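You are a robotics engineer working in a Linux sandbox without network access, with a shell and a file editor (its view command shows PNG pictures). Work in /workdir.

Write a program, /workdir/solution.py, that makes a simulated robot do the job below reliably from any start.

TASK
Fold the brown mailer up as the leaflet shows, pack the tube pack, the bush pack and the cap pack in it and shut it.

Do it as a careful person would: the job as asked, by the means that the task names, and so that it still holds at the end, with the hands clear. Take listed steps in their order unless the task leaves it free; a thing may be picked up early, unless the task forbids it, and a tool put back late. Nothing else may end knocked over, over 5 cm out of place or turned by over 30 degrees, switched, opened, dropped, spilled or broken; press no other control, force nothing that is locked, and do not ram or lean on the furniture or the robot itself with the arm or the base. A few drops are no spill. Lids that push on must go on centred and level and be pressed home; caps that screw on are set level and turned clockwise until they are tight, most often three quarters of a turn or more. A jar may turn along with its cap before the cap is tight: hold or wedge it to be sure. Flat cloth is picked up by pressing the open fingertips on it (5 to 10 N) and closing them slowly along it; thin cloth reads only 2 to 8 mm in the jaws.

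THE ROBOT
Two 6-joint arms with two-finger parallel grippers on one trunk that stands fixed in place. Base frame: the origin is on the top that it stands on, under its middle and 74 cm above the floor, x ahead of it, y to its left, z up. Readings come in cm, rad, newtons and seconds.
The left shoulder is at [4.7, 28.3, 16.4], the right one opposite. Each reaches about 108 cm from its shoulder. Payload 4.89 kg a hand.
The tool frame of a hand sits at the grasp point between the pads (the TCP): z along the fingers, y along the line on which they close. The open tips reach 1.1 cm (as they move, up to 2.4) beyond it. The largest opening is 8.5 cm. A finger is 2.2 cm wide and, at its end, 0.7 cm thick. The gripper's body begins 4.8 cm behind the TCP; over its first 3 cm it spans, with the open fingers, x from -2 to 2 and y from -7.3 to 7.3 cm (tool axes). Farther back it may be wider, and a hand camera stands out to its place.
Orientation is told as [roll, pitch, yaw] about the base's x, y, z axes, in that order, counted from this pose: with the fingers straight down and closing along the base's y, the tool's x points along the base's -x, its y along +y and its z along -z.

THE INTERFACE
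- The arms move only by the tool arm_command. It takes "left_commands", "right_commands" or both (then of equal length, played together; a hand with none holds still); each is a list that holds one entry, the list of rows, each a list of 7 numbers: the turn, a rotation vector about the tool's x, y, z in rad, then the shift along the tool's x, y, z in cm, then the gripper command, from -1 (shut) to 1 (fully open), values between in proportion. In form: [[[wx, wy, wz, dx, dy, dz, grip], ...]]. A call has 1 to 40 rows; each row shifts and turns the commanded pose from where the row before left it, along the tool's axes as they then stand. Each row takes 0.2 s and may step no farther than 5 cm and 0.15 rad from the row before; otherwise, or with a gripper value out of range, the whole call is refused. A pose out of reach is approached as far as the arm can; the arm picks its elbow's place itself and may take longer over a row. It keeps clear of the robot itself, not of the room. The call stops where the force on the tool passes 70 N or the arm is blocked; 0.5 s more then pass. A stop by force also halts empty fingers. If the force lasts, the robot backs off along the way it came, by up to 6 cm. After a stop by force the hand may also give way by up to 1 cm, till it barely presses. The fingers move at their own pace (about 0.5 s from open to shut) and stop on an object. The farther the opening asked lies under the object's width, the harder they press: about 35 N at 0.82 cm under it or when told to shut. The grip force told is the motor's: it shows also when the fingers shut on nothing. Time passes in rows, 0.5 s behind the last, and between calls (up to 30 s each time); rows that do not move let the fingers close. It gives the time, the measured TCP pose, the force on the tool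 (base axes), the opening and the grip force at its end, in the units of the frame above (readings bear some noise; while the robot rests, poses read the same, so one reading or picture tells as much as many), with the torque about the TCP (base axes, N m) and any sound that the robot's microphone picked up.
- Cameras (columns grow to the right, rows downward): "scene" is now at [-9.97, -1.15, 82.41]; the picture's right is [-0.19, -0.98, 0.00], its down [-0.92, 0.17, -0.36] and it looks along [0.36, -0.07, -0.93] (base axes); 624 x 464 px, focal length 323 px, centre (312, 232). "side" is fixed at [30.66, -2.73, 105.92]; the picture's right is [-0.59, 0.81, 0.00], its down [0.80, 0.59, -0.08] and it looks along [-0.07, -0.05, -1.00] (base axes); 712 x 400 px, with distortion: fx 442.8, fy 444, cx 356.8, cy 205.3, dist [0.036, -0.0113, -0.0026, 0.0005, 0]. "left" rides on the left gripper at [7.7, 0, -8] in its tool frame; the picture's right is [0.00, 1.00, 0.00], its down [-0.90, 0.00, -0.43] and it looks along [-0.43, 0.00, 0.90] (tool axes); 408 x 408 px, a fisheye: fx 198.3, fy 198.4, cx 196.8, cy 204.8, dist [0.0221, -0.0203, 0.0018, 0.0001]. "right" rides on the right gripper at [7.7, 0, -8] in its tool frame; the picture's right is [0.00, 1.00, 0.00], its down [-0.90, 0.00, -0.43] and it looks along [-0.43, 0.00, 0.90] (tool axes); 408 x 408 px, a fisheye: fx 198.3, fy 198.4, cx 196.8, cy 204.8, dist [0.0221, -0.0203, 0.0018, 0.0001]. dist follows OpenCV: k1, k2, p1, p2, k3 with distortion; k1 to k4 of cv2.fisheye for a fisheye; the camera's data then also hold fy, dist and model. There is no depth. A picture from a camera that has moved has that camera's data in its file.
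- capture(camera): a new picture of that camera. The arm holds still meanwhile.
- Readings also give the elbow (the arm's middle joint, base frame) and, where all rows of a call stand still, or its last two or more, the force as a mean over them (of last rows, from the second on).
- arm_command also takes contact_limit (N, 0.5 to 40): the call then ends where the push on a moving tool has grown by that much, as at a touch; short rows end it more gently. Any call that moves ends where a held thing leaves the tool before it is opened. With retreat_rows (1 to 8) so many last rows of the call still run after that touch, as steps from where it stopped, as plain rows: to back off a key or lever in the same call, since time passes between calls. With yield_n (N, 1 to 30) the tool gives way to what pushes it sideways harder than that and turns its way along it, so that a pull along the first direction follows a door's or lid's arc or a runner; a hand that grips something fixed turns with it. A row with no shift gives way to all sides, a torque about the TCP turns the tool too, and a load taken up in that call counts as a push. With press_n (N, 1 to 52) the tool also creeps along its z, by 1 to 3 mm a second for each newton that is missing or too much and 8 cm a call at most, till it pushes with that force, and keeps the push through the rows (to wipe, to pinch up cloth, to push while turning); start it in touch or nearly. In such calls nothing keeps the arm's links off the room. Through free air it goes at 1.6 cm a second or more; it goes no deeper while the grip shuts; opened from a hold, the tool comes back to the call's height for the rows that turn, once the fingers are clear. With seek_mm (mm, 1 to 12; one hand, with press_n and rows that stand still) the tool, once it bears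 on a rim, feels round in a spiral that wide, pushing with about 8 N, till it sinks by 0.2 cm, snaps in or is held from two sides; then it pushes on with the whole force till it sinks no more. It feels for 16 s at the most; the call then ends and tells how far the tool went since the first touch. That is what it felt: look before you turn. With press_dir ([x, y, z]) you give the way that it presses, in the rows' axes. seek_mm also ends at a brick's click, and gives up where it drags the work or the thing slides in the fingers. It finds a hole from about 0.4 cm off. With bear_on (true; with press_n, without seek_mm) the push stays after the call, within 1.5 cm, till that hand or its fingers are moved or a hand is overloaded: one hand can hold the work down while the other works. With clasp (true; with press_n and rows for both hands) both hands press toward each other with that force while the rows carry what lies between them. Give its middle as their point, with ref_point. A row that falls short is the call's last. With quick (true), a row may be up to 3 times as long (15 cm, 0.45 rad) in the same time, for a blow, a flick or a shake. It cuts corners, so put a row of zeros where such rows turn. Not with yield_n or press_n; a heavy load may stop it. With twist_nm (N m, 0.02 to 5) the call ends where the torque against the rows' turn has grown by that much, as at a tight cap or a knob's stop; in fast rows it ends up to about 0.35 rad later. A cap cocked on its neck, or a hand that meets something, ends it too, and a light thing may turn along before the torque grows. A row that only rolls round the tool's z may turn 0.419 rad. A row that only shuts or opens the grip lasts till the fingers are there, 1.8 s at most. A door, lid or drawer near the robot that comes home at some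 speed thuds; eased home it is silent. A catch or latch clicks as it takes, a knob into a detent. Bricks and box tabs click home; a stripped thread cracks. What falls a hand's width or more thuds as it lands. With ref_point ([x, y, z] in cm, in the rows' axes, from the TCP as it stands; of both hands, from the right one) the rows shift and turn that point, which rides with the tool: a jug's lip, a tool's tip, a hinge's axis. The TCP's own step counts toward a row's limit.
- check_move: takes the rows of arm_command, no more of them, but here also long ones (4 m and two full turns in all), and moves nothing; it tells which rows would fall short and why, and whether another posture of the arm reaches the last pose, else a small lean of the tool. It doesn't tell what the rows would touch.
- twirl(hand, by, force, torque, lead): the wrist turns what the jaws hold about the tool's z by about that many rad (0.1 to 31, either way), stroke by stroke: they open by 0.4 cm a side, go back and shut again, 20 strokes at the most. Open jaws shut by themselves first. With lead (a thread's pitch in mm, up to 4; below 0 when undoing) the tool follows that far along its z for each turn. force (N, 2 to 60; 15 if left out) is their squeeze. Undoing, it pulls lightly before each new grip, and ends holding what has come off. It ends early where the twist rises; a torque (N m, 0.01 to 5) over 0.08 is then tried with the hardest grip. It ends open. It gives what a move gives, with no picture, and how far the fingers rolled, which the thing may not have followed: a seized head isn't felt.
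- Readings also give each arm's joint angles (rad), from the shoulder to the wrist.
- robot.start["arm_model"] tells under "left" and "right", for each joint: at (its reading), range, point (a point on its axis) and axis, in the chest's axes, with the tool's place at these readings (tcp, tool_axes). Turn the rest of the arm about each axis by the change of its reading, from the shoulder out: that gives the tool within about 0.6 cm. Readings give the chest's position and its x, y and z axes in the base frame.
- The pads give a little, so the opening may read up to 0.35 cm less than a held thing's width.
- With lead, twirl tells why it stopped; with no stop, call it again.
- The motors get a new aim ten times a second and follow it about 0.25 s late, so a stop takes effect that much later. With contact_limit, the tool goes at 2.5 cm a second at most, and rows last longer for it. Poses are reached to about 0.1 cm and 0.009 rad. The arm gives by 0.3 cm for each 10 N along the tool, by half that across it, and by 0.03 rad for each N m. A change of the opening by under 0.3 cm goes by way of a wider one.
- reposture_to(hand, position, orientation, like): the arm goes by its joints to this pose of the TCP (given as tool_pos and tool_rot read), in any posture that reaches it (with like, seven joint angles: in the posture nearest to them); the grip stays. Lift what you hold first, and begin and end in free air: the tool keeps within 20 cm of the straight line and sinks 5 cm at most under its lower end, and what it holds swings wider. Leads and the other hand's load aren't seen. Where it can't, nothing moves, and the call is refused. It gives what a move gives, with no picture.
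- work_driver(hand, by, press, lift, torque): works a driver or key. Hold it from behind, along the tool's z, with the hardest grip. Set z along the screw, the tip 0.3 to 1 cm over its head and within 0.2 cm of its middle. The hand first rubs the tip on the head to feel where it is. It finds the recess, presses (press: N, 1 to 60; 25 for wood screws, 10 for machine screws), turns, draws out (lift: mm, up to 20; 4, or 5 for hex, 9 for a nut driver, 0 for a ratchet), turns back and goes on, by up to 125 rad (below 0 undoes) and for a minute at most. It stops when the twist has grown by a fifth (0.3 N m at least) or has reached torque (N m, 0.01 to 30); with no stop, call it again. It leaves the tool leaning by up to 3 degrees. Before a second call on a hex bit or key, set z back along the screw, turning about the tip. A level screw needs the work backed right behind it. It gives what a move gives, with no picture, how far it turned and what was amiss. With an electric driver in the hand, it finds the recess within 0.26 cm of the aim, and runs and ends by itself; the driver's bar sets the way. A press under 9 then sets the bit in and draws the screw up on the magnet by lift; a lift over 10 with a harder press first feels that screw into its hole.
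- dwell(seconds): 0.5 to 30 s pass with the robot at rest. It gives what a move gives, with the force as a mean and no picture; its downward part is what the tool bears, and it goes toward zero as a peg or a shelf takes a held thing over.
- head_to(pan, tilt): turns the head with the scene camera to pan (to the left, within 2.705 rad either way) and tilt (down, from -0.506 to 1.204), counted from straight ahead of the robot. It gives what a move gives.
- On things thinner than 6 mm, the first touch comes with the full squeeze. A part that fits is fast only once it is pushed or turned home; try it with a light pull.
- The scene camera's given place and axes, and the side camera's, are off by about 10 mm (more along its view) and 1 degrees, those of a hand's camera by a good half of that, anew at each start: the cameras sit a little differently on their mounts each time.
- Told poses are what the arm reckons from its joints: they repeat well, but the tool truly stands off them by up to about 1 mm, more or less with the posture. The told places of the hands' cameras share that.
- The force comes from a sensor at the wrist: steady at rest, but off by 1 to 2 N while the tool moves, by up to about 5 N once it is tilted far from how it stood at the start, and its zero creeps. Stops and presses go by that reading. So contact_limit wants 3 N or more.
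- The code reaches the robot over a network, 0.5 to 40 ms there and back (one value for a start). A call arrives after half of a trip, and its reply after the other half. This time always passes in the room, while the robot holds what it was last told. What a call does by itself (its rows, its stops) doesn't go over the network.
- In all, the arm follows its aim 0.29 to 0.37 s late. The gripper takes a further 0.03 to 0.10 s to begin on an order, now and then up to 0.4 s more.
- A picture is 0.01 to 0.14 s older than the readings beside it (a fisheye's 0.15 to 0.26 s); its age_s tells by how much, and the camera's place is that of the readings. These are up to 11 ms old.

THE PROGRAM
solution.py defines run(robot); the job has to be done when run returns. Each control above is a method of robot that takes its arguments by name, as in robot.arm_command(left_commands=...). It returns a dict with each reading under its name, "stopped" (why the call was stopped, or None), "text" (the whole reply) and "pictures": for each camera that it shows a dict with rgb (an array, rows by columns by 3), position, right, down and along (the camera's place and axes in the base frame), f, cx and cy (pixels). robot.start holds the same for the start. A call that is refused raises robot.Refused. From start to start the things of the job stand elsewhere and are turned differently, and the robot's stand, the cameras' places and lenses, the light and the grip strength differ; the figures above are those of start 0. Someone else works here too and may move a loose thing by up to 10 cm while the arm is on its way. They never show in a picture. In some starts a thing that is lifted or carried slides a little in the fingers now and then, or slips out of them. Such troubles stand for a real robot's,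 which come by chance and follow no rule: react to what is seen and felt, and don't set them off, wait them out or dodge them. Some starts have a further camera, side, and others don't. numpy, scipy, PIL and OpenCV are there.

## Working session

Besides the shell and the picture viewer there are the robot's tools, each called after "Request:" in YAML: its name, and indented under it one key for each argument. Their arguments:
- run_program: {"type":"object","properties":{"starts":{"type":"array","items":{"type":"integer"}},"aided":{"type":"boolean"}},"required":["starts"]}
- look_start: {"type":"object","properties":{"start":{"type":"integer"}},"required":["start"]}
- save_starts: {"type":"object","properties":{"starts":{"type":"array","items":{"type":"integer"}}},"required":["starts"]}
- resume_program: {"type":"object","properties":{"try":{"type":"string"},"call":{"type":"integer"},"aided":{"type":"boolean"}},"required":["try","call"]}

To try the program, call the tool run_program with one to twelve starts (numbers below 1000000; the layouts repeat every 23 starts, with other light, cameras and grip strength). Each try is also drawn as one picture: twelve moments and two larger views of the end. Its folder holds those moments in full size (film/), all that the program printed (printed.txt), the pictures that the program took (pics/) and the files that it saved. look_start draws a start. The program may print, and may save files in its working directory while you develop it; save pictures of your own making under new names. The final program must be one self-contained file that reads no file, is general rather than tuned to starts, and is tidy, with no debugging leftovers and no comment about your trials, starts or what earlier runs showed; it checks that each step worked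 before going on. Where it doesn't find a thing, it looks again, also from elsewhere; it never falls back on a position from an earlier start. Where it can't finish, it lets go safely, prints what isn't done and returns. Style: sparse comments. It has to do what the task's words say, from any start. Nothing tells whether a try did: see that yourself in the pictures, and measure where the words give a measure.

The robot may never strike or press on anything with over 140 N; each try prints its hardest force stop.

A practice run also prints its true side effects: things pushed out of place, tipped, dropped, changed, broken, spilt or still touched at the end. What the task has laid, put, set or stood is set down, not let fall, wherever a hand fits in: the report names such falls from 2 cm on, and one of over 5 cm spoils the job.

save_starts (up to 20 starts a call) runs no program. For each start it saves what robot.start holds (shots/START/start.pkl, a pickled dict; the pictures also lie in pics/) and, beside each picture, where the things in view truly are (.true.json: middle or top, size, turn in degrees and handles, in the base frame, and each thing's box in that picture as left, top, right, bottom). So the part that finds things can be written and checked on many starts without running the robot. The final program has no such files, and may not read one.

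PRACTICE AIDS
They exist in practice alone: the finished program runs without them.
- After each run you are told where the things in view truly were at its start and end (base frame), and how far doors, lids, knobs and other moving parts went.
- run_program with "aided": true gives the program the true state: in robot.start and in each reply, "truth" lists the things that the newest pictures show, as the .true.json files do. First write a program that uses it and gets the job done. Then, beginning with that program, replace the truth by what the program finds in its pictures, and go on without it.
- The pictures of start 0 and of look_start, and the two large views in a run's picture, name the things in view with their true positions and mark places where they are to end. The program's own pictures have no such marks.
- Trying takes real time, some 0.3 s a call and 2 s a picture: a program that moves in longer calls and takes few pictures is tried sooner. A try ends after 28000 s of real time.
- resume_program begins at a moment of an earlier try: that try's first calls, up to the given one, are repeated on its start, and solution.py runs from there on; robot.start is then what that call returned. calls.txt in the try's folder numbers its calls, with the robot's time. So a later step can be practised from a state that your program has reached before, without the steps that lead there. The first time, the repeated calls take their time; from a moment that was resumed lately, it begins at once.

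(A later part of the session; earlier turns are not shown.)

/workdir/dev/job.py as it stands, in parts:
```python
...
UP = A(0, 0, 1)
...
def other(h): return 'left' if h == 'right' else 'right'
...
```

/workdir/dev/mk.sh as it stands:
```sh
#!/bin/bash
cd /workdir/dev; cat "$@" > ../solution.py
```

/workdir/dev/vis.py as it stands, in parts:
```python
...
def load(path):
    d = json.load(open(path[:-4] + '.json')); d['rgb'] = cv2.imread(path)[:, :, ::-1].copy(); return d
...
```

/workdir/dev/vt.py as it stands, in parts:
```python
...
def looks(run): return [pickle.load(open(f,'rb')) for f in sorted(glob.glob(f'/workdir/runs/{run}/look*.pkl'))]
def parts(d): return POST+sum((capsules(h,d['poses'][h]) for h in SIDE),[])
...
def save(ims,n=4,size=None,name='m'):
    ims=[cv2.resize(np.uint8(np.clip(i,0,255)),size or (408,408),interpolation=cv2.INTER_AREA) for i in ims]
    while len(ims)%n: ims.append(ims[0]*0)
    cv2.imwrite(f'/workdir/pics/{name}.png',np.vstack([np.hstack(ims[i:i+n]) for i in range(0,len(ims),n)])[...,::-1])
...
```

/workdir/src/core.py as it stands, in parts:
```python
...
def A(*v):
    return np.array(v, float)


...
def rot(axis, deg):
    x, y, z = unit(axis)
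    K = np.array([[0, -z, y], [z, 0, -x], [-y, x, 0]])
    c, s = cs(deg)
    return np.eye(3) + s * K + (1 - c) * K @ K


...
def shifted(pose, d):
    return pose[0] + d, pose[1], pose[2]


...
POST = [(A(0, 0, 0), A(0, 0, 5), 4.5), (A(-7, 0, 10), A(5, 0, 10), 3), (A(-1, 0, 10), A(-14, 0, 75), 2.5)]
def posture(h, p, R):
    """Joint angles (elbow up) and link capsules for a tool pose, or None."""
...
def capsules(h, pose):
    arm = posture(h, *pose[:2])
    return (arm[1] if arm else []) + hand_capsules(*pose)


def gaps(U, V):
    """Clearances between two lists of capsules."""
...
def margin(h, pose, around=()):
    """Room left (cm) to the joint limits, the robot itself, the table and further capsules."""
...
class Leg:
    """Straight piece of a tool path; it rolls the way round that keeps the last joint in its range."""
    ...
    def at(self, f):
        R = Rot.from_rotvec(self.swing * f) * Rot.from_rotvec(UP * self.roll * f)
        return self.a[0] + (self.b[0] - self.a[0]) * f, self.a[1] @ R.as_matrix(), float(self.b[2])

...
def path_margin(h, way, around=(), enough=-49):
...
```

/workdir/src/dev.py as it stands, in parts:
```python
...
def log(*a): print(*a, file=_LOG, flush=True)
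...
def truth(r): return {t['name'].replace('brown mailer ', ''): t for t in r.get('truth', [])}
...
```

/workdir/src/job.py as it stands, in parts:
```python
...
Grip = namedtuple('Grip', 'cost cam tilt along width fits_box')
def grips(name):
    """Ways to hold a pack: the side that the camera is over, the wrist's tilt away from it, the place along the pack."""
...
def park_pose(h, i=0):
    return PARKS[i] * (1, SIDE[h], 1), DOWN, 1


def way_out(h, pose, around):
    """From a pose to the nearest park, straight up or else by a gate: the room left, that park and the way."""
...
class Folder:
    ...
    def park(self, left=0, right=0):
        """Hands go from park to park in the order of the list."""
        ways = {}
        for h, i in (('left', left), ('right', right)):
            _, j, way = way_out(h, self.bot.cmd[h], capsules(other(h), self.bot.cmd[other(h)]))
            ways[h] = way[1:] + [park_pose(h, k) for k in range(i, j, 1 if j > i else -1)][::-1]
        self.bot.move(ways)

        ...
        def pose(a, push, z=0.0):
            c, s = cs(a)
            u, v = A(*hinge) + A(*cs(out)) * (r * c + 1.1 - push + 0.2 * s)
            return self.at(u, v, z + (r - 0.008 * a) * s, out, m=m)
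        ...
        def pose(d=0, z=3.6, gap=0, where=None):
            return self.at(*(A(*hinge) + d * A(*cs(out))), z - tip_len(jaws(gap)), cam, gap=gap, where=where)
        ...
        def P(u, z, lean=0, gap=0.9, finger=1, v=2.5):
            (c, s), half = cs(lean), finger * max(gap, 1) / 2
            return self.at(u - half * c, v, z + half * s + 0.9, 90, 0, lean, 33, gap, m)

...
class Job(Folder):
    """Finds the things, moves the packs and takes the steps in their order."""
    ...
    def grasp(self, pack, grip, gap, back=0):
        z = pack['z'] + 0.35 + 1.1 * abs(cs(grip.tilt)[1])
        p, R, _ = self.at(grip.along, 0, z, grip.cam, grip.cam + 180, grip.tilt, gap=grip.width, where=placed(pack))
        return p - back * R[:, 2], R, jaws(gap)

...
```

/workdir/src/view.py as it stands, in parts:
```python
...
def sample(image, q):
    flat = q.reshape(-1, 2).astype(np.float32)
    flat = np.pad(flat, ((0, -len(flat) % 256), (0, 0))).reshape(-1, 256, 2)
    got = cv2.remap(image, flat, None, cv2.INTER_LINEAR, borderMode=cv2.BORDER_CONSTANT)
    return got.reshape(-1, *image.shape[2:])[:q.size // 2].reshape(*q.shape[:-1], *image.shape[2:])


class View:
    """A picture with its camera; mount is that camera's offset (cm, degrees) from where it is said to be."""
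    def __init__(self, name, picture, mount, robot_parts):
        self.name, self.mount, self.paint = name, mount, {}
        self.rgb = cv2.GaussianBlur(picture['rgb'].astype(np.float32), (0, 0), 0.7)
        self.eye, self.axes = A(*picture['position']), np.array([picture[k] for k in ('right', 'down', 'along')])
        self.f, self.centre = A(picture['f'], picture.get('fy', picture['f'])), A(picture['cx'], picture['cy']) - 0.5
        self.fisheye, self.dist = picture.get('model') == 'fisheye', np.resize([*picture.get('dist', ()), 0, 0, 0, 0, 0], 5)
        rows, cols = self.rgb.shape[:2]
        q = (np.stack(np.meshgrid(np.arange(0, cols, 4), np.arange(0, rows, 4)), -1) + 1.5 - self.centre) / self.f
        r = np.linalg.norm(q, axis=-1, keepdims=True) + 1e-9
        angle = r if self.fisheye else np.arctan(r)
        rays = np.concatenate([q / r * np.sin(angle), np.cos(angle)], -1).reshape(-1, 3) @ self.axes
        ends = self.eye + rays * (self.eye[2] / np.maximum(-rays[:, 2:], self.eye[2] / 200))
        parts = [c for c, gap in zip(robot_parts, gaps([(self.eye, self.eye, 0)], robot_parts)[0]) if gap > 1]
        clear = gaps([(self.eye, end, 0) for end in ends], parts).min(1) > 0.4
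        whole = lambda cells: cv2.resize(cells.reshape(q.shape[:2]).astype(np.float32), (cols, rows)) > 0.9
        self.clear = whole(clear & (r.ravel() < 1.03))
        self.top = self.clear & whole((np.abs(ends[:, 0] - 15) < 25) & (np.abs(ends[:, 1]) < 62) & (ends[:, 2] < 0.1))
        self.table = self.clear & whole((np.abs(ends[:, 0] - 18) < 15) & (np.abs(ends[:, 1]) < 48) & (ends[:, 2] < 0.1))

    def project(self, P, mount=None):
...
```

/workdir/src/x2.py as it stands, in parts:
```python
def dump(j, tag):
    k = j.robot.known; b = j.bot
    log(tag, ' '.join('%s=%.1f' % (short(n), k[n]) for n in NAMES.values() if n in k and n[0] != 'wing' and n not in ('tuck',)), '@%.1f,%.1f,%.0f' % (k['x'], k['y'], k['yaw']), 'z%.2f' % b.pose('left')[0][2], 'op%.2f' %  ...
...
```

```bash
cd /workdir/src; cat dev.py x1.py x3.py fake.py mk.sh last.sh; cat ../dev/vt.py ../dev/lk.py
```

```text
# ---- development wrapper
import sys, pickle, time, traceback
_LOG = open('log.txt', 'w')
def log(*a): print(*a, file=_LOG, flush=True)
NAMES = {'front wall': 'front', 'back wall': 'back', 'lid': 'lid', 'tuck flap': 'tuck'}
for _s, _m in (('right', 1), ('left', -1)):
    for _a, _b in (('front ear', 'front ear'), ('back ear', 'back ear'), ('outer wall', 'outer'), ('wall top', 'top'), ('inner wall', 'inner'), ('lid wing', 'wing')): NAMES[_s + ' ' + _a] = (_b, _m)
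def short(k): return k[:2].upper() if isinstance(k, str) else ''.join(w[0] for w in k[0].split()).upper() + '+-'[k[1] < 0]
def truth(r): return {t['name'].replace('brown mailer ', ''): t for t in r.get('truth', [])}
def true_state(r):
    t = truth(r); s = {NAMES[k]: t[k]['now'] for k in NAMES if k in t}
    if 'brown mailer' in t: m = t['brown mailer']; s.update(x=m['centre'][0], y=m['centre'][1], yaw=m['yaw'])
    return s
class Count:
    def __init__(s, r): s._r = r; s.n = 0; s.start = r.start; s.Refused = r.Refused; s.known = {}; s.shown = {}
    def __getattr__(s, k):
        def f(**kw):
            s.n += 1; r = getattr(s._r, k)(**kw); s.reply = r; s.known.update(true_state(r))
            if r.get('stopped') and 'held thing' not in r['stopped']: log('   STOP', r['stopped'][:90])
            return r
        return f
    def news(s):
        out = ''
        if 'x' in s.known and any(abs(s.known[k] - s.shown.get(k, 999)) > t for k, t in (('x', 0.25), ('y', 0.25), ('yaw', 1.1))):
            out += '@%.1f,%.1f,%.0f ' % tuple(s.known[k] for k in ('x', 'y', 'yaw')); s.shown.update({k: s.known[k] for k in ('x', 'y', 'yaw')})
        for k in NAMES.values():
            if k in s.known and abs(s.known[k] - s.shown.get(k, 0)) > 2.5: out += '%s=%.0f ' % (short(k), s.known[k]); s.shown[k] = s.known[k]
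        return out
def caller():
    f = sys._getframe(2)
    while f.f_code.co_name in ('go', 'move', '_move', 'both', '<lambda>', 'approach'): f = f.f_back
    return '%s+%d' % (f.f_code.co_name, f.f_lineno - f.f_code.co_firstlineno)
_play = Bot.play
def _devplay(s, path, **kw):
    tag = caller()
    for h, P in path.items():
        o = other(h); ms = [margin(h, x, capsules(o, path[o][i] if o in path else s.cmd[o])) for i, x in enumerate(P)]
        if min(ms) < 0.3: log('   MARGIN', tag, h, int(np.argmin(ms)), len(P), round(min(ms), 1), np.round(P[int(np.argmin(ms))][0], 1))
    heard = s.heard
    try: _play(s, path, **kw)
    finally:
        msg = ''
        for h in path:
            e = s.pose(h)[0] - s.cmd[h][0]; f = s.force(h); msg += ' ' + h[0]
            if np.linalg.norm(e) > 0.25: msg += ' e' + ','.join('%.1f' % x for x in e)
            if np.linalg.norm(f) > 3: msg += ' F' + ','.join('%.0f' % x for x in f)
            if abs(s.opening(h) - (s.cmd[h][2] + 1) * 4.25) > 0.12: msg += ' op%.2f' % s.opening(h)
        if not QUIET: log('#%d' % s.robot.n, tag + msg, s.robot.news(), s.heard[len(heard):], '' if 'held thing' not in (s.last['stopped'] or '') else 'LEFT')
Bot.play = _devplay
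QUIET = False
def run(robot):
    t0 = time.time()
    try: main(Count(robot))
    except Exception: log(''.join(traceback.format_exc().splitlines(True)[-9:]))
    log('real', round(time.time() - t0))
_views = Eyes.views
K = [0]
def _devviews(s):
    s.bot.wait(0.5); pics = {}; seen = {}; things = {}; robot = s.robot
    class Keep:
        def capture(_, camera):
            r = robot.capture(camera=camera); pics[camera] = dict(r['pictures'][camera]); seen.update(true_state(r)); things.update(truth(r)); return r
    s.robot = Keep(); wait = s.bot.wait; s.bot.wait = lambda t: None
    try: V = _views(s)
    finally: s.robot = robot; s.bot.wait = wait
    robot.things.update(things); robot.seen = seen
    pickle.dump(dict(pics=pics, seen=seen, known=dict(robot.known), things=things, expect=dict(JOB.state), packs=dict(JOB.packs), clicks=dict(JOB.clicks), mounts=s.mounts, greys=s.greys, poses={h: s.bot.pose(h) for h in SIDE}, n=robot.n), open('look%02d.pkl' % K[0], 'wb')); K[0] += 1
    return V
Eyes.views = _devviews
_track = track_mailer
def track_mailer(views, state, unsure=(), mounts=None):
    match, s = _track(views, state, unsure, mounts); r = JOB.robot; T = r.known
    if len(views) > 1:
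        if 'x' in T: msg = 'err %.2f,%.2f,%.1f ' % (s['x'] - T['x'], s['y'] - T['y'], wrap(s['yaw'] - T['yaw'])) + ' '.join('%s %.0f/%.0f' % (short(n), s.get(n, 0), T[n]) for n in r.seen if n not in ('x', 'y', 'yaw') and n[0] not in ('top',) and abs(s.get(n, 0) - T[n]) > 9)
        else: msg = '%.1f,%.1f,%.0f' % placed(s)
        log('#%d look %d q%.2f' % (r.n, K[0] - 1, match), msg, ' '.join('?%s=%.0f' % (short(n), s[n]) for n in unsure), r.news())
    return match, s
_find = find_pack
def find_pack(name, views, near=None, reach=12):
    s = _find(name, views, near, reach); t = JOB.robot.things.get(name + ' pack')
    log('   find', name, K[0] - 1, s and '%.1f,%.1f,%.0f' % placed(s), s and t and 'err %.2f,%.2f,%.1f z%.1f' % (s['x'] - t['centre'][0], s['y'] - t['centre'][1], wrap(s['yaw'] - t['yaw'], 180), t['centre'][2]))
    return s
_stuck = Stuck.__init__
def _devstuck(s, *a): _stuck(s, *a); log('   STUCK', *a)
Stuck.__init__ = _devstuck
_plan = Job.plan_carry
def _devplan(s, name, *a):
    t = time.time(); p = _plan(s, name, *a); log('   plan', name, '%.0f,%.0f,%.0f' % placed(s.packs[name]), p and '%s c%d t%d a%d goal%s r%d %s gate%s %.1f' % (p[0], *p[1][1:4], np.round(placed(p[2]), 1).tolist(), p[3], list(p[4].values()), np.round(p[5][1][0][:2]).tolist(), p[6]), '%.1fs' % (time.time() - t)); return p
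Job.plan_carry = _devplan
_step = Job.step
def _devstep(s, words, action, done, *unsure):
    def act():
        pickle.dump(dict(state=s.state, packs=s.packs, clicks=s.clicks, mounts=s.eyes.mounts, greys=s.eyes.greys, holds=list(s.holds), cmd=s.bot.cmd, ground=getattr(s, 'ground', 0)), open('at%03d.pkl' % s.robot.n, 'wb'))
        log('== %s try %d #%d t=%.0f' % (words, s.retry, s.robot.n, s.bot.last.get('clock', 0))); action()
    _step(s, words, act, done, *unsure)
Job.step = _devstep
def main(robot):
    global JOB
    robot.things = {}; robot.seen = {}; JOB = Job(robot)
    try: JOB.run(); log('DONE t=%.0f' % JOB.bot.last['clock'])
    except Stuck: log('FAILED', JOB.todo); JOB.back_off()
def find_pack(name, views, near=None, reach=12):
    t = JOB.robot.things.get(name + ' pack')
    return t and dict(x=t['centre'][0] + (0 if near else 0.4), y=t['centre'][1] + (0 if near else -0.3), yaw=t['yaw'], z=0)
def main(robot):
    global JOB
    robot.things = truth(robot.start); robot.seen = {}; JOB = j = Job(robot)
    j.survey(); j.swept = lambda: np.vstack([MAILER.place(j.state, MAILER.rim, MAILER.owner), grid(WORK, 0, 12, 17, 1)])
    for name in PACKS:
        log('==', name, j.packs[name])
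        try:
            if not j.packs[name]: j.seek(name)
            j.carry(name, j.spots(name))
        except Stuck: j.back_off()
import sys,pickle,json,glob
FAKE=True
exec(open('/workdir/solution.py').read().replace("open('log.txt', 'w')","sys.stdout").replace('pickle.dump(','(lambda *a: 0)(').replace("open('at%03d.pkl' % s.robot.n, 'wb')",'0'))
QUIET=len(sys.argv)<3
class Fake:
    class Refused(Exception): pass
    def __init__(s,n):
        s.start=pickle.load(open(f'/workdir/shots/{n}/start.pkl','rb')); s.t=0
        T={}
        for k in (n+46,n+23,n):
            for f in glob.glob(f'/workdir/shots/{k}/pics/*.true.json'):
                for t in json.load(open(f))['things']: T[t['name']]=t
        s.start['truth']=list(T.values()); s.r=dict(s.start,text='')
        s.P={h:[A(*s.r[h+'_tool_pos']),Rot.from_euler('xyz',s.r[h+'_tool_rot']).as_matrix()@DOWN] for h in SIDE}
    def arm_command(s,**k):
        n=0
        for h in SIDE:
            for row in k.get(h+'_commands',[[]])[0]:
                p,R=s.P[h]; assert np.linalg.norm(row[3:6])<=5.001 and np.linalg.norm(row[:3])<=0.1501,row
                s.P[h]=[p+R@A(*row[3:6]),R@Rot.from_rotvec(row[:3]).as_matrix()]; s.r[h+'_opening']=(row[6]+1)*4.25
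            n=max(n,len(k.get(h+'_commands',[[]])[0]))
            s.r[h+'_tool_pos']=list(s.P[h][0]); s.r[h+'_tool_rot']=list(Rot.from_matrix(s.P[h][1]@DOWN).as_euler('xyz'))
        s.t+=n*0.2+0.5; s.r['text']='heard: click, click'; s.r['stopped']=None; s.r['clock']=s.t
        return dict(s.r)
    def dwell(s,seconds): s.t+=seconds; return dict(s.r)
    def head_to(s,**k): return dict(s.r)
class FakeEyes:
    def __init__(s,*a): s.mounts={}; s.greys={}
    def views(s): return []
Eyes=FakeEyes
def look(s,*u): s.views=[]
Folder.look=look
Folder.check_pinch=lambda s,h: None
def survey(s):
    s.bot.move({h: [s.at(22, -33, 20, 0, 300, 15, m=m, where=(0, 0, 90))] for h, m in SIDE.items()})
    t=truth(s.robot.start); s.state={k:v for k,v in true_state(s.robot.start).items() if k in('x','y','yaw')}
    s.packs={n:dict(x=t[n+' pack']['centre'][0],y=t[n+' pack']['centre'][1],yaw=t[n+' pack']['yaw'],z=0) for n in PACKS}
Job.survey=survey
def find_pack(name,views,near=None,reach=0): return dict(JOB.packs[name])
_pb=Job.push_back
def pb(s,name):
    _pb(s,name); p=s.at(0,4,0,0)[0]; s.packs[name].update(x=p[0],y=p[1])
Job.push_back=pb
Bot.opening=lambda s,h: s.last[h+'_opening']+(1.2 if getattr(globals().get('JOB'),'carrying',None)==h else 0)
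Bot.force=lambda s,h: A(0,0,0)
Job.step=_step if QUIET else _devstep
for n in (range(23) if sys.argv[1]=='all' else sys.argv[1].split(',')):
    print('start',n); f=Fake(int(n)); run(f); print('time',round(f.t))
#!/bin/bash
cd /workdir/src; cat core.py see.py view.py job.py "$@" > ../solution.py
#!/bin/bash
cd /workdir; for D in $(ls -d runs/* | tail -${1:-1}); do echo $D; cat $D/log.txt | cut -c1-200; tail -5 $D/printed.txt; done
import sys,pickle,glob,json,time
src='/workdir/src/'
exec(open(src+'core.py').read()+open(src+'see.py').read()+open(src+'view.py').read())
def look(run,k): return pickle.load(open(f'/workdir/runs/{run}/look{k:02d}.pkl','rb'))
def looks(run): return [pickle.load(open(f,'rb')) for f in sorted(glob.glob(f'/workdir/runs/{run}/look*.pkl'))]
def parts(d): return POST+sum((capsules(h,d['poses'][h]) for h in SIDE),[])
def tstate(d): return {**{k:v for k,v in d['expect'].items()},**d['known']}
def save(ims,n=4,size=None,name='m'):
    ims=[cv2.resize(np.uint8(np.clip(i,0,255)),size or (408,408),interpolation=cv2.INTER_AREA) for i in ims]
    while len(ims)%n: ims.append(ims[0]*0)
    cv2.imwrite(f'/workdir/pics/{name}.png',np.vstack([np.hstack(ims[i:i+n]) for i in range(0,len(ims),n)])[...,::-1])
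def mkviews(d,mounts,greys,cams=('scene','left','right')):
    V=[View(c,d['pics'][c],mounts[c],parts(d)) for c in cams if c in d['pics']]
    for v in V:
        if v.name not in greys: greys[v.name]=v.grey()
        v.classify(greys[v.name])
    return V
def draw(v,state,shape=None,name='mailer',reach=None):
    shape=shape or MAILER
    im=v.rgb.copy(); im[v.known<0.5]*=0.5; M=shape.mask(v,state); im[cv2.morphologyEx(M,cv2.MORPH_GRADIENT,np.ones((2,2),np.uint8))>0]=(0,255,0)
    if v.name=='scene': im=im[60:300,190:430]
    return im
def ortho(views,state,lim=(-26,26,-14,32),res=0.05,z=0.3,power=4):
    u,w=np.meshgrid(np.arange(lim[0],lim[1],res),np.arange(lim[3],lim[2],-res)); P=np.stack([u,w,u*0+z],-1)@rot(UP,state['yaw']).T+A(state['x'],state['y'],0)
    acc=0;W=1e-30
    for v in views:
        q=v.project(P); d=np.linalg.norm(P-v.eye,axis=-1); k=sample(v.known,q)*(v.f[0]/d*(v.eye[2]/d))**power
        acc=acc+k[...,None]*sample(np.dstack([v.paint['mailer'],v.light]),q); W=W+k
    return acc/W[...,None]
RUNS=('043_start46','043_start49','043_start60','043_start65')
import sys,pickle,numpy as np,cv2
# usage: lk.py run:look:cam ...
ims=[]
for a in sys.argv[1:]:
    r,k,c=a.split(':'); d=pickle.load(open(f'/workdir/runs/{r}/look{int(k):02d}.pkl','rb'))
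    im=d['pics'][{'s':'scene','l':'left','r':'right'}[c]]['rgb']; im=cv2.resize(im,(int(im.shape[1]*408/im.shape[0]),408))
    im=np.ascontiguousarray(im[:,(im.shape[1]-408)//2:][:,:408]); cv2.putText(im,a[4:],(4,14),0,0.5,(255,0,0),1); ims.append(im)
while len(ims)%4: ims.append(ims[0]*0)
cv2.imwrite('/workdir/pics/m.png',np.vstack([np.hstack(ims[i:i+4]) for i in range(0,len(ims),4)])[...,::-1])
```

```bash
cd /workdir/runs; for s in 116 121 122 125 126 129 133 137; do echo == $s; grep -n -E "plan|STUCK| e-?[0-9]|MARGIN|STOP" 047_start$s/log.txt | cut -c1-150 | head -14; done; head -c 1500 047_start116/calls.txt; ls 047_start116
```

```text
== 116
5:   plan tube 23,-38,138 left c0 t15 a0 goal[31.8, -31.5, 90.0] r0 [0, 1] gate[33.0, -24.0] 1.2 0.1s
16:   STOP stopped in row 6 (left hand): the force on the tool changed by as much as was asked; the c
23:   plan bush 24,34,41 right c0 t0 a0 goal[31.8, 34.5, -90.0] r0 [0, 1] gate[33.0, 24.0] 1.4 0.1s
30:#42 carry+21 r e-0.1,-0.1,-0.2 op4.21   
38:#53 park+6 l r e0.3,0.1,-0.1   
40:   plan cap 7,28,148 right c0 t15 a0 goal[25.0, -28.5, 270.0] r0 [0, 4] gate[9.0, 27.0] 0.9 0.5s
45:#61 carry+15 r e0.4,-0.3,1.9   
48:   STUCK the cap pack is not in the jaws
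== 121
5:   plan tube 16,-30,170 left c180 t-15 a0 goal[31.8, -31.5, 270.0] r0 [0, 1] gate[18.0, -30.0] 1.2 0.2s
7:#13 carry+8 l e0.4,1.2,19.4   
8:   STUCK the left hand fell short of its aim
11:   plan bush 28,36,176 right c0 t0 a0 goal[31.8, 24.0, 90.0] r0 [0, 1] gate[33.0, 24.0] 1.4 0.1s
22:   STOP stopped in row 6 (right hand): the force on the tool changed by as much as was asked; the 
29:   plan cap 18,36,58 right c270 t-15 a0 goal[31.8, 34.5, 90.0] r0 [0, 1] gate[20.0, 35.0] 1.1 0.1s
39:   STOP stopped in row 6 (right hand): the force on the tool changed by as much as was asked; the 
44:#55 park+6 l r e0.3,0.1,-0.0   
== 122
5:   plan tube 21,-45,-119 left c0 t15 a0 goal[31.8, -37.5, -90.0] r0 [0, 1] gate[33.0, -24.0] 1.2 0.1s
9:#18 carry+14 l e0.3,0.4,2.1   
10:#19 carry+15 l e0.3,0.5,2.1   
13:   STUCK the tube pack is not in the jaws
17:   plan bush 19,25,15 right c0 t0 a0 goal[31.8, 24.0, -90.0] r0 [0, 1] gate[33.0, 24.0] 1.4 0.2s
19:#25 carry+8 r e0.5,-0.0,0.0   
21:#30 carry+14 r e1.0,-0.3,5.4   
22:   STUCK the right hand fell short of its aim
26:   plan cap 6,22,-15 right c0 t0 a0 goal[31.8, -33.0, -90.0] r0 [0, 3] gate[6.0, 22.0] 1.0 0.6s
37:   STOP stopped in row 6 (right hand): the force on the tool changed by as much as was asked; the 
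== 125
5:   plan tube 1,-28,123 right c0 t-30 a0 goal[31.8, -27.0, 90.0] r0 [0, 0] gate[-2.0, -23.0] 1.2 0.2s
12:#21 carry+21 r e0.0,-0.1,-0.2 F0,1,-10 op3.40   
15:   STOP stopped in row 6 (right hand): the force on the tool changed by as much as was asked; the 
22:   plan bush 21,31,-6 right c0 t0 a0 goal[31.8, 27.0, -90.0] r0 [0, 1] gate[33.0, 24.0] 1.4 0.2s
33:   STOP stopped in row 6 (right hand): the force on the tool changed by as much as was asked; the 
38:#52 park+6 l r e-0.3,-0.0,0.1   
40:   plan cap 1,29,9 right c180 t-15 a0 goal[31.8, 37.5, 90.0] r3 [0, 4] gate[-2.0, 28.0] 0.8 1.2s
41:#53 park+6 l e-0.0,-0.1,0.2 r   
48:#63 carry+21 r e-24.7,-0.4,-0.1 op4.12   
49:   STUCK the right hand fell short of its aim
51:#65 set_down+3 r e-0.0,0.0,2.9 op4.12   
52:   STUCK the right hand fell short of its aim
== 126
5:   plan tube 20,-42,-107 left c0 t30 a0 goal[31.8, -27.0, -90.0] r0 [0, 1] gate[33.0, -24.0] 1.1 0.3s
10:#19 carry+15 l e0.2,0.3,0.7   
11:#20 carry+16 l e0.2,0.3,0.7 op3.40   
12:#21 carry+21 l e0.2,0.3,0.7 F-3,0,-2 op3.40   
13:#22 carry+21 l e0.2,0.3,0.7 op3.40   
14:#23 set_down+2 l e0.2,0.3,0.7 op3.40   
15:#24 set_down+3 l e0.2,0.3,1.0 F-3,1,3 op3.40   
16:#25 set_down+6 l e0.2,0.4,0.7   
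17:#26 set_down+7 l e0.1,0.4,0.7   
19:#31 park+6 l e0.1,0.3,0.8 r   
21:   plan bush 30,41,144 right c0 t0 a0 goal[31.8, 40.5, 90.0] r0 [0, 1] gate[33.0, 24.0] 1.4 0.1s
38:   plan cap 30,30,43 left c0 t-15 a0 goal[25.0, -25.5, 90.0] r0 [0, 0] gate[32.0, 32.0] 1.3 1.1s
47:#64 carry+21 l e-0.0,0.2,-0.2 op4.13   
== 129
5:   plan tube 21,-39,-66 left c180 t0 a4 goal[31.8, -34.5, -90.0] r0 [0, 1] gate[33.0, -24.0] 1.2 0.1s
10:#19 carry+15 l e-0.0,0.1,2.1   
13:   STUCK the tube pack is not in the jaws
17:   plan bush 34,34,-144 left c0 t0 a0 goal[31.8, 25.5, -90.0] r0 [0, 0] gate[34.0, 34.0] 1.5 0.0s
28:   STOP stopped in row 6 (left hand): the force on the tool changed by as much as was asked; the c
35:   plan cap 9,24,-53 left c180 t30 a0 goal[31.8, 36.0, -90.0] r0 [0, 0] gate[12.0, 20.0] 1.2 0.3s
45:   STOP stopped in row 6 (left hand): the force on the tool changed by as much as was asked; the c
== 133
5:   plan tube 24,44,179 right c0 t0 a0 goal[31.8, 37.5, 90.0] r0 [0, 1] gate[33.0, 24.0] 1.4 0.0s
10:#19 carry+15 r e0.0,0.0,2.3   
11:   STUCK the right hand fell short of its aim
15:   plan bush 20,-31,74 left c0 t-30 a0 goal[31.8, -25.5, 90.0] r0 [0, 0] gate[20.0, -21.0] 1.2 0.1s
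25:   STOP stopped in row 6 (left hand): the force on the tool changed by as much as was asked; the c
30:#41 park+6 l e-0.3,-0.0,0.3 r   
32:   plan cap 32,-16,1 left c90 t0 a0 goal[31.8, 34.5, 90.0] r0 [0, 0] gate[32.0, -16.0] 1.2 0.4s
43:   STOP stopped in row 6 (left hand): the force on the tool changed by as much as was asked; the c
== 137
5:   plan tube 23,-31,122 left c0 t0 a0 goal[31.8, -31.5, 90.0] r0 [0, 1] gate[23.0, -31.0] 1.4 0.1s
7:#13 carry+8 l e0.6,2.6,19.4   
8:   STUCK the left hand fell short of its aim
11:   plan bush 20,36,66 right c270 t-15 a0 goal[31.8, 43.5, -90.0] r0 [0, 1] gate[22.0, 35.0] 1.1 0.2s
22:#28 set_down+3 r e-0.1,0.0,0.3 F0,0,5 op6.98   
26:#35 park+6 l r e-0.4,0.0,-0.1   
28:   plan cap 33,34,-84 left c0 t0 a0 goal[31.8, 27.0, -90.0] r0 [0, 0] gate[33.0, 34.0] 1.5 0.0s
38:   STOP stopped in row 6 (left hand): the force on the tool changed by as much as was asked; the c
1 1.2 s head_to
2 4.2 s arm_command
3 5.3 s dwell
4 5.3 s capture
5 5.5 s capture
6 5.6 s capture
7 8.6 s arm_command
8 9.6 s dwell
9 9.6 s capture
10 9.8 s capture
11 9.9 s capture
12 15.7 s arm_command
13 20.4 s arm_command
14 21.4 s dwell
15 21.4 s capture
16 21.6 s capture
17 21.7 s capture
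18 23.5 s arm_command
19 25.1 s arm_command
20 27.0 s arm_command
21 28.1 s arm_command
22 29.3 s arm_command
23 31.8 s arm_command
24 32.6 s arm_command
25 34.7 s arm_command
26 36.6 s arm_command
27 37.8 s arm_command
28 38.9 s dwell
29 38.9 s capture
30 39.0 s capture
31 39.1 s capture
32 44.4 s arm_command
33 46.8 s arm_command
34 55.4 s arm_command
35 56.4 s dwell
36 56.5 s capture
37 56.6 s capture
38 56.7 s capture
39 58.4 s arm_command
40 60.1 s arm_command
41 62.0 s arm_command
42 63.1 s arm_command
43 67.3 s arm_command
44 70.7 s arm_command
45 71.5 s arm_command
46 73.4 s arm_command
47 75.2 s arm_command
48 76.5 s arm_command
49 77.5 s dwell
50 77.6 s capture
51 77.7 s capture
52 77.8 s capture
53 83.3 s arm_command
54 90.6 s arm_command
55 95.1 s arm_command
56 96.1 s dwell
57 96.2 s capture
58 96.3 s capture
59 96.4 s capture
60 98.0 s arm_command
61 99.1 s arm_command
62 101.3 s arm_command
63 102.2 s arm_command
64 103.8 s arm_command
65 113.4 s arm_command
66 114.4 s arm_command
calls.txt
film
film.png
log.txt
look00.pkl
look01.pkl
look02.pkl
look03.pkl
look04.pkl
look05.pkl
look06.pkl
pics
printed.txt
solution.py
```

```bash
cd /workdir; grep -rn "check_move" dev/*.py src/*.py | cut -c1-220 | head; cat > /tmp/a.py <<'EOF'
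exec(open('/workdir/dev/vt.py').read())
exec(open('/workdir/src/job.py').read())
class J(Job):
    def __init__(s): s.state=dict(x=29,y=0,yaw=90)
j=J()
cases=[('116',(7,28,148),'right',0,15,0,4,1.9,4.2),('121',(16,-30,170),'left',180,-15,0,1,19.4,3.4),('122',(21,-45,-119),'left',0,15,0,1,2.1,3.4),('122b',(19,25,15),'right',0,0,0,1,5.4,4.2),
('126',(20,-42,-107),'left',0,30,0,1,0.7,3.4),('129',(21,-39,-66),'left',180,0,4,1,2.1,3.4),('133',(24,44,179),'right',0,0,0,1,2.3,3.4),('137',(23,-31,122),'left',0,0,0,1,19.4,3.4),
('ok116',(23,-38,138),'left',0,15,0,1,0,3.4),('ok116b',(24,34,41),'right',0,0,0,1,0,4.2),('ok121',(28,36,176),'right',0,0,0,1,0,4.2),('ok122',(6,22,-15),'right',0,0,0,3,0,4.2),('ok125',(21,31,-6),'right',0,0,0,1,0,4.2),('ok126',(30,41,144),'right',0,0,0,1,0,4.2)]
for n,(x,y,yaw),h,cam,t,a,idle,dz,w in cases:
    g=Grip(0,cam,t,a,w,1); pose=shifted(j.grasp(dict(x=x,y=y,yaw=yaw,z=0),g,w+2.6),dz*UP)
    o=capsules(other(h),park_pose(other(h),idle)); c=capsules(h,pose); G=gaps(c,o); P=gaps(c,POST)
    idx=np.dstack(np.unravel_index(np.argsort(G.ravel())[:3],G.shape))[0]; k=np.unravel_index(P.argmin(),P.shape)
    print(n,'m%.1f'%margin(h,pose,o),[(int(i),int(k_),round(G[i,k_],1)) for i,k_ in idx],'post',tuple(map(int,k)),round(P.min(),1),'q',np.round(posture(h,*pose[:2])[0],2),'tab',np.round([min(a[2],b[2])-r for a,b,r in c[2:8]],1))
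EOF
python3 /tmp/a.py
```

```text
116 m2.6 [(13, 0, np.float64(3.6)), (10, 0, np.float64(3.8)), (14, 0, np.float64(4.7))] post (3, 2) 8.6 q [1.27 0.61 1.62 2.3  1.32 1.83] tab [11.4 45.7 23.5 23.3 23.2 12.4]
121 m2.0 [(6, 2, np.float64(3.0)), (7, 2, np.float64(3.3)), (8, 2, np.float64(3.6))] post (3, 2) 9.4 q [ 1.17  0.63  1.04  1.52  1.35 -2.17] tab [11.4 45.3 43.2 43.  41.4 30. ]
122 m2.7 [(13, 0, np.float64(3.7)), (6, 2, np.float64(4.2)), (5, 2, np.float64(5.2))] post (3, 2) 4.9 q [1.19 0.98 0.94 2.09 1.37 2.27] tab [11.4 34.6 22.8 22.6 22.4 12.7]
122b m1.9 [(7, 2, np.float64(2.9)), (6, 2, np.float64(2.9)), (7, 1, np.float64(3.2))] post (3, 2) 10.2 q [ 1.18  0.58  1.53  2.1   1.57 -2.22] tab [11.4 46.5 28.3 28.1 28.1 16.1]
126 m2.1 [(13, 0, np.float64(3.1)), (14, 0, np.float64(4.6)), (13, 1, np.float64(4.9))] post (3, 2) 7.1 q [1.14 0.85 1.37 2.63 1.23 2.49] tab [11.4 38.8 16.7 16.5 16.1 10.1]
129 m2.3 [(6, 2, np.float64(3.3)), (5, 2, np.float64(4.5)), (11, 0, np.float64(4.7))] post (3, 2) 3.3 q [1.22 1.05 0.74 1.79 1.57 0.07] tab [11.4 31.9 25.1 24.9 24.9 12.9]
133 m1.3 [(10, 0, np.float64(2.3)), (10, 1, np.float64(3.7)), (6, 2, np.float64(5.0))] post (3, 2) 3.5 q [1.21 1.11 0.62 1.73 1.57 1.23] tab [11.4 29.7 25.3 25.1 25.1 13.1]
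137 m2.3 [(6, 2, np.float64(3.3)), (5, 2, np.float64(4.1)), (10, 2, np.float64(4.9))] post (3, 2) 9.5 q [1.16 0.62 1.07 1.69 1.57 0.15] tab [11.4 45.4 42.4 42.2 42.2 30.2]
ok116 m4.5 [(10, 1, np.float64(5.6)), (11, 0, np.float64(7.0)), (10, 0, np.float64(7.2))] post (3, 2) 5.5 q [1.16 1.11 0.64 1.51 1.46 0.42] tab [11.4 29.8 24.7 24.5 21.9 10.6]
ok116b m3.3 [(6, 2, np.float64(4.3)), (5, 2, np.float64(5.1)), (6, 1, np.float64(6.9))] post (3, 2) 6.4 q [ 1.17  0.85  1.19  2.04  1.57 -2.69] tab [11.4 38.9 22.9 22.7 22.7 10.7]
ok121 m5.5 [(10, 1, np.float64(6.5)), (10, 0, np.float64(7.1)), (6, 2, np.float64(7.4))] post (3, 2) 7.2 q [1.13 0.92 1.05 1.97 1.57 1.2 ] tab [11.4 36.6 22.9 22.7 22.7 10.7]
ok122 m6.2 [(11, 0, np.float64(7.3)), (11, 1, np.float64(7.8)), (8, 1, np.float64(8.3))] post (6, 2) 7.2 q [ 1.36  0.57  1.71  2.28  1.57 -1.52] tab [11.4 46.7 22.9 22.7 22.7 10.7]
ok125 m1.9 [(6, 2, np.float64(2.9)), (5, 2, np.float64(3.8)), (7, 1, np.float64(4.7))] post (3, 2) 6.7 q [ 1.19  0.77  1.34  2.11  1.57 -1.85] tab [11.4 41.3 22.9 22.7 22.7 10.7]
ok126 m5.7 [(6, 2, np.float64(9.5)), (10, 0, np.float64(9.9)), (5, 2, np.float64(10.6))] post (3, 2) 6.7 q [1.13 1.08 0.75 1.83 1.57 1.76] tab [11.4 31.1 22.9 22.7 22.7 10.7]
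```

```bash
cd /workdir/src; cat > x4.py <<'EOF'
def main(robot):
    global JOB
    robot.things = truth(robot.start); robot.seen = {}; JOB = j = Job(robot); bot = j.bot
    j.state = dict(x=29, y=0, yaw=90); rng = np.random.default_rng(1); out = []
    def check(h, way):
        P = [bot.cmd[h]]
        for b in way:
            leg = Leg(h, P[-1], b); n = leg.rows(15, 0.7); P += [leg.at(i / n) for i in range(1, n + 1)]
        rows = [[*map(float, Rot.from_matrix(a[1].T @ b[1]).as_rotvec()), *map(float, a[1].T @ (b[0] - a[0])), b[2]] for a, b in zip(P, P[1:])]
        t = time.time(); r = robot.check_move(**{h + '_commands': [rows]}); return P, r, time.time() - t
    for idle in range(5):
        j.park(left=idle, right=0); h = 'right'; o = capsules('left', bot.cmd['left']); n = 0
        while n < 70:
            pack = dict(x=rng.uniform(0, 35), y=rng.uniform(14, 55), yaw=rng.uniform(-180, 180), z=0); G = grips('bush'); g = G[rng.integers(len(G))]
            hover, grasp = j.grasp(pack, g, 8.5, 8), j.grasp(pack, g, g.width + 2.6)
            if margin(h, grasp, o) < 0 or margin(h, hover, o) < 0: continue
            e, start, way = way_out(h, hover, o)
            if e < 0 or start: continue
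            way = way[::-1][1:] + [grasp]
            far = [(a, b, r + 20) for a, b, r in o]
            if path_margin(h, [bot.cmd[h]] + way, o) < 0 or path_margin(h, [bot.cmd[h]] + way, far) > -13: continue
            P, r, t = check(h, way); n += 1
            out.append(dict(P=P, o=bot.cmd['left'], text=r['text'], idle=idle))
            if n < 3: log(idle, round(t, 2), list(r), r['text'][:700])
    pickle.dump(out, open('probe.pkl', 'wb'))
EOF
./mk.sh dev.py x1.py x4.py
```

```text
(no output)
```

Request:
run_program:
  starts: [0]
  aided: true

```text
start 0: the program ran to its end; ended at 40 s after 355 calls; force stops 0; side effects: none; picture: runs/048_start0/film.png
truly, at the start (base frame, cm): brown mailer middle [27.7, -2.8, 0.2], turned 96.0 degrees; tube pack middle [18.3, -35.0, 0.9], turned 138.0 degrees; brown mailer inside top [27.3, -2.9, 0.3], turned 96.0 degrees; bush pack middle [11.9, 20.2, 0.9], turned 90.0 degrees; cap pack middle [3.0, 26.4, 0.9], turned 66.0 degrees; brown mailer right front ear middle [35.5, 10.6, 0.2], turned to -0.0 degrees (shut 90.0, open 0.0); brown mailer right inner wall middle [25.7, 17.8, 0.2], turned to 0.0 degrees (shut 90.0, open 0.0); brown mailer right wall top middle [26.1, 14.3, 0.2], turned to 0.0 degrees (shut 90.0, open 0.0); brown mailer right outer wall middle [26.4, 10.7, 0.2], turned to -0.0 degrees (shut 90.0, open 0.0); brown mailer left front ear middle [37.9, -14.5, 0.2], turned to -0.0 degrees (shut 90.0, open 0.0); brown mailer front wall middle [36.8, -1.9, 0.2], turned to 0.0 degrees (shut 90.0, open 0.0); brown mailer left inner wall middle [29.8, -23.4, 0.2], turned to 0.0 degrees (shut 90.0, open 0.0); brown mailer left wall top middle [29.4, -19.9, 0.2], turned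 to 0.0 degrees (shut 90.0, open 0.0); brown mailer left outer wall middle [29.1, -16.4, 0.2], turned to -0.0 degrees (shut 90.0, open 0.0); brown mailer right back ear middle [17.5, 8.9, 0.2], turned to 0.0 degrees (shut 90.0, open 0.0)
truly, at the end (base frame, cm): brown mailer middle [27.7, -2.8, 0.2], turned 96.0 degrees; tube pack middle [18.3, -35.0, 0.9], turned 138.0 degrees; brown mailer inside top [27.3, -2.9, 0.3], turned 96.0 degrees; bush pack middle [11.9, 20.2, 0.9], turned 90.0 degrees; cap pack middle [3.0, 26.4, 0.9], turned 66.0 degrees; brown mailer left inner wall middle [29.8, -23.4, 0.2], turned to 0.0 degrees (shut 90.0, open 0.0); brown mailer left wall top middle [29.4, -19.9, 0.2], turned to 0.0 degrees (shut 90.0, open 0.0); brown mailer left front ear middle [37.9, -14.5, 0.2], turned to -0.0 degrees (shut 90.0, open 0.0); brown mailer left outer wall middle [29.1, -16.4, 0.2], turned to -0.0 degrees (shut 90.0, open 0.0); brown mailer left back ear middle [20.0, -16.3, 0.2], turned to 0.0 degrees (shut 90.0, open 0.0); brown mailer front wall middle [36.8, -1.9, 0.2], turned to 0.0 degrees (shut 90.0, open 0.0); brown mailer left lid wing middle [10.8, -16.2, 0.2], turned to 0.0 degrees (shut 90.0, open 0.0); brown mailer back wall middle [18.6, -3.7, 0.2], turned to -0.0 degrees (shut 90.0, open 0.0)
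truly, parts that move: brown mailer right front ear turns from 90 (shut) to 0 (open) degrees: -0 at the start, -0 to -0 on the way, -0 at the end; brown mailer right inner wall turns from 90 (shut) to 0 (open) degrees: 0 at the start, 0 to 0 on the way, 0 at the end; brown mailer right wall top turns from 90 (shut) to 0 (open) degrees: 0 at the start, 0 to 0 on the way, 0 at the end; brown mailer right outer wall turns from 90 (shut) to 0 (open) degrees: -0 at the start, -0 to -0 on the way, -0 at the end; brown mailer left front ear turns from 90 (shut) to 0 (open) degrees: -0 at the start, -0 to -0 on the way, -0 at the end; brown mailer front wall turns from 90 (shut) to 0 (open) degrees: 0 at the start, 0 to 0 on the way, 0 at the end; brown mailer left inner wall turns from 90 (shut) to 0 (open) degrees: 0 at the start, 0 to 0 on the way, 0 at the end; brown mailer left wall top turns from 90 (shut) to 0 (open) degrees: 0 at the start, 0 to 0 on the way, 0 at the end
```

```bash
cd /workdir; grep -v "^#" runs/048_start0/log.txt | cut -c1-700 | head -8; cat > /tmp/b.py <<'EOF'
exec(open('/workdir/dev/vt.py').read())
D=pickle.load(open('/workdir/runs/048_start0/probe.pkl','rb'))
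import collections
print(collections.Counter(re.sub(r'[-\d.]+','#',d['text'])[:230] for d in D).most_common(12))
R=[]
for d in D:
    o=capsules('left',d['o']); best=(99,)
    for a,b in zip(d['P'],d['P'][1:]):
        L=Leg('right',a,b)
        for f in np.linspace(0,1,5):
            G=gaps(capsules('right',L.at(f)),o); k=np.unravel_index(G.argmin(),G.shape); best=min(best,(round(G.min(),1),int(k[0]),int(k[1])))
    R.append((best,d['idle'],'short' in d['text'] and 'none' not in d['text'].lower()))
for lo in np.arange(1,8,0.5):
    s=[r for r in R if lo<=r[0][0]<lo+0.5]; print(lo,len(s),sum(r[2] for r in s),[r[0][1:] for r in s if r[2]][:8] if lo>=3 else '')
EOF
python3 /tmp/b.py
```

```text
0 0.33 ['stopped', 'text', 'every row is in reach', 'truth', 'pictures'] every row is in reach
0 0.28 ['stopped', 'text', 'every row is in reach', 'truth', 'pictures'] every row is in reach
1 0.87 ['stopped', 'text', 'right hand would fall short', 'truth', 'pictures'] right hand would fall short: row 5, 6, 7, 8, 9 (row 5: the arm would meet the other arm; short by 1.5 cm and 0.087 rad; another posture of the arm reaches the last pose)
1 0.28 ['stopped', 'text', 'every row is in reach', 'truth', 'pictures'] every row is in reach
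2 0.23 ['stopped', 'text', 'every row is in reach', 'truth', 'pictures'] every row is in reach
2 0.41 ['stopped', 'text', 'right hand would fall short', 'truth', 'pictures'] right hand would fall short: row 11 (row 11: the arm would meet the other arm; short by 4.6 cm and 0.0 rad; no clear posture reaches the last pose from here; it does with the tool turned by [0.105, 0.227, -0.052] rad about the base axes)
3 0.73 ['stopped', 'text', 'every row is in reach', 'truth', 'pictures'] every row is in reach
3 0.21 ['stopped', 'text', 'every row is in reach', 'truth', 'pictures'] every row is in reach
[('every row is in reach', 270), ('right hand would fall short: row #, #, #, #, # (row #: the arm would meet the other arm; short by # cm and # rad; another posture of the arm reaches the last pose)', 12), ('right hand would fall short: row #, # (row #: the arm would meet the other arm; short by # cm and # rad; another posture of the arm reaches the last pose)', 11), ('right hand would fall short: row # (row #: the arm would meet the other arm; short by # cm and # rad; another posture of the arm reaches the last pose)', 11), ('right hand would fall short: row #, #, #, # (row #: the arm would meet the other arm; short by # cm and # rad; another posture of the arm reaches the last pose)', 7), ("right hand would fall short: row # (row #: the arm would meet the robot's body; short by # cm and # rad; no clear posture reaches the last pose from here; it does with the tool turned by [#, #, #] rad about the base axes)", 6), ('right hand would fall short: row #, #, # (row #: the arm would meet the other arm; short by # cm and # rad; another posture of the arm reaches the last pose)', 6), ('right hand would fall short: row # (row #: the arm would meet the other arm; short by # cm and # rad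; no clear posture reaches the last pose from here; it does with the tool turned by [#, #, #] rad about the base axes)', 6), ("right hand would fall short: row # (row #: the arm would meet the robot's body; short by # cm and # rad; no clear posture reaches the last pose from here)", 5), ('right hand would fall short: row #, #, #, #, #, # (row #: the arm would meet the other arm; short by # cm and # rad; another posture of the arm reaches the last pose)', 4), ('right hand would fall short: row #, # (row #: the arm would meet the other arm; short by # cm and # rad; no clear posture reaches the last pose from here; it does with the tool turned by [#, #, #] rad about the base axes)', 3), ('right hand would fall short: row #, #, # (row #: the arm would meet the other arm; short by # cm and # rad; no clear posture reaches the last pose from here; it does with the tool turned by [#, #, #] rad about the base axes)', 3)]
1.0 29 23 
1.5 41 24 
2.0 26 15 
2.5 38 9 
3.0 42 8 [(11, 1), (7, 3), (7, 3), (7, 3), (11, 0), (7, 3), (13, 1), (6, 2)]
3.5 27 0 []
4.0 22 0 []
4.5 18 0 []
5.0 30 0 []
5.5 19 0 []
6.0 18 0 []
6.5 17 0 []
7.0 8 0 []
7.5 14 0 []
```

```bash
cd /workdir; cat > dev/crops.py <<'EOF'
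# crops of every pack seen from near (hand camera), rectified
exec(open('/workdir/dev/vt.py').read())
import os
ims=[]; name=sys.argv[1]; far=len(sys.argv)>2
for run in sorted(glob.glob('/workdir/runs/04[67]_*')):
    run=os.path.basename(run); n=0
    for k,d in enumerate(looks(run)):
        t=d['things'].get(name+' pack')
        if not t: continue
        c=A(*t['centre'])
        for cam in ('scene','left','right'):
            pic=d['pics'][cam]; dist=np.linalg.norm(A(*pic['position'])-c)
            if (dist>30)!=far or (far and k>1): continue
            v=View(cam,pic,d['mounts'][cam],parts(d)); q=v.project(c)
            if not sample(v.clear.astype(np.float32),q[None])[0]>0.5: continue
            u,w=np.meshgrid(np.arange(-10,10,0.1),np.arange(5,-5,-0.1)); P=np.stack([u,w,u*0],-1)@rot(UP,t['yaw']).T+c+UP*0.85
            im=sample(pic['rgb'].astype(np.float32),v.project(P)); im=np.uint8(im).copy(); cv2.putText(im,'%s:%d%s'%(run[9:],k,cam[0]),(2,10),0,0.35,(255,0,0),1)
            n+=1
            if n<=4: ims.append(im)
save(ims[:64],8,(200,100))
print(len(ims))
EOF
python3 dev/crops.py tube && cp pics/m.png pics/m1.png && python3 dev/crops.py bush && cp pics/m.png pics/m2.png && python3 dev/crops.py cap && cp pics/m.png pics/m3.png && python3 -c "
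import cv2,numpy as np
cv2.imwrite('/workdir/pics/m.png',np.vstack([cv2.imread('/workdir/pics/m%d.png'%i)[:400] for i in (1,2,3)]))"
```

```text
36
54
45
```

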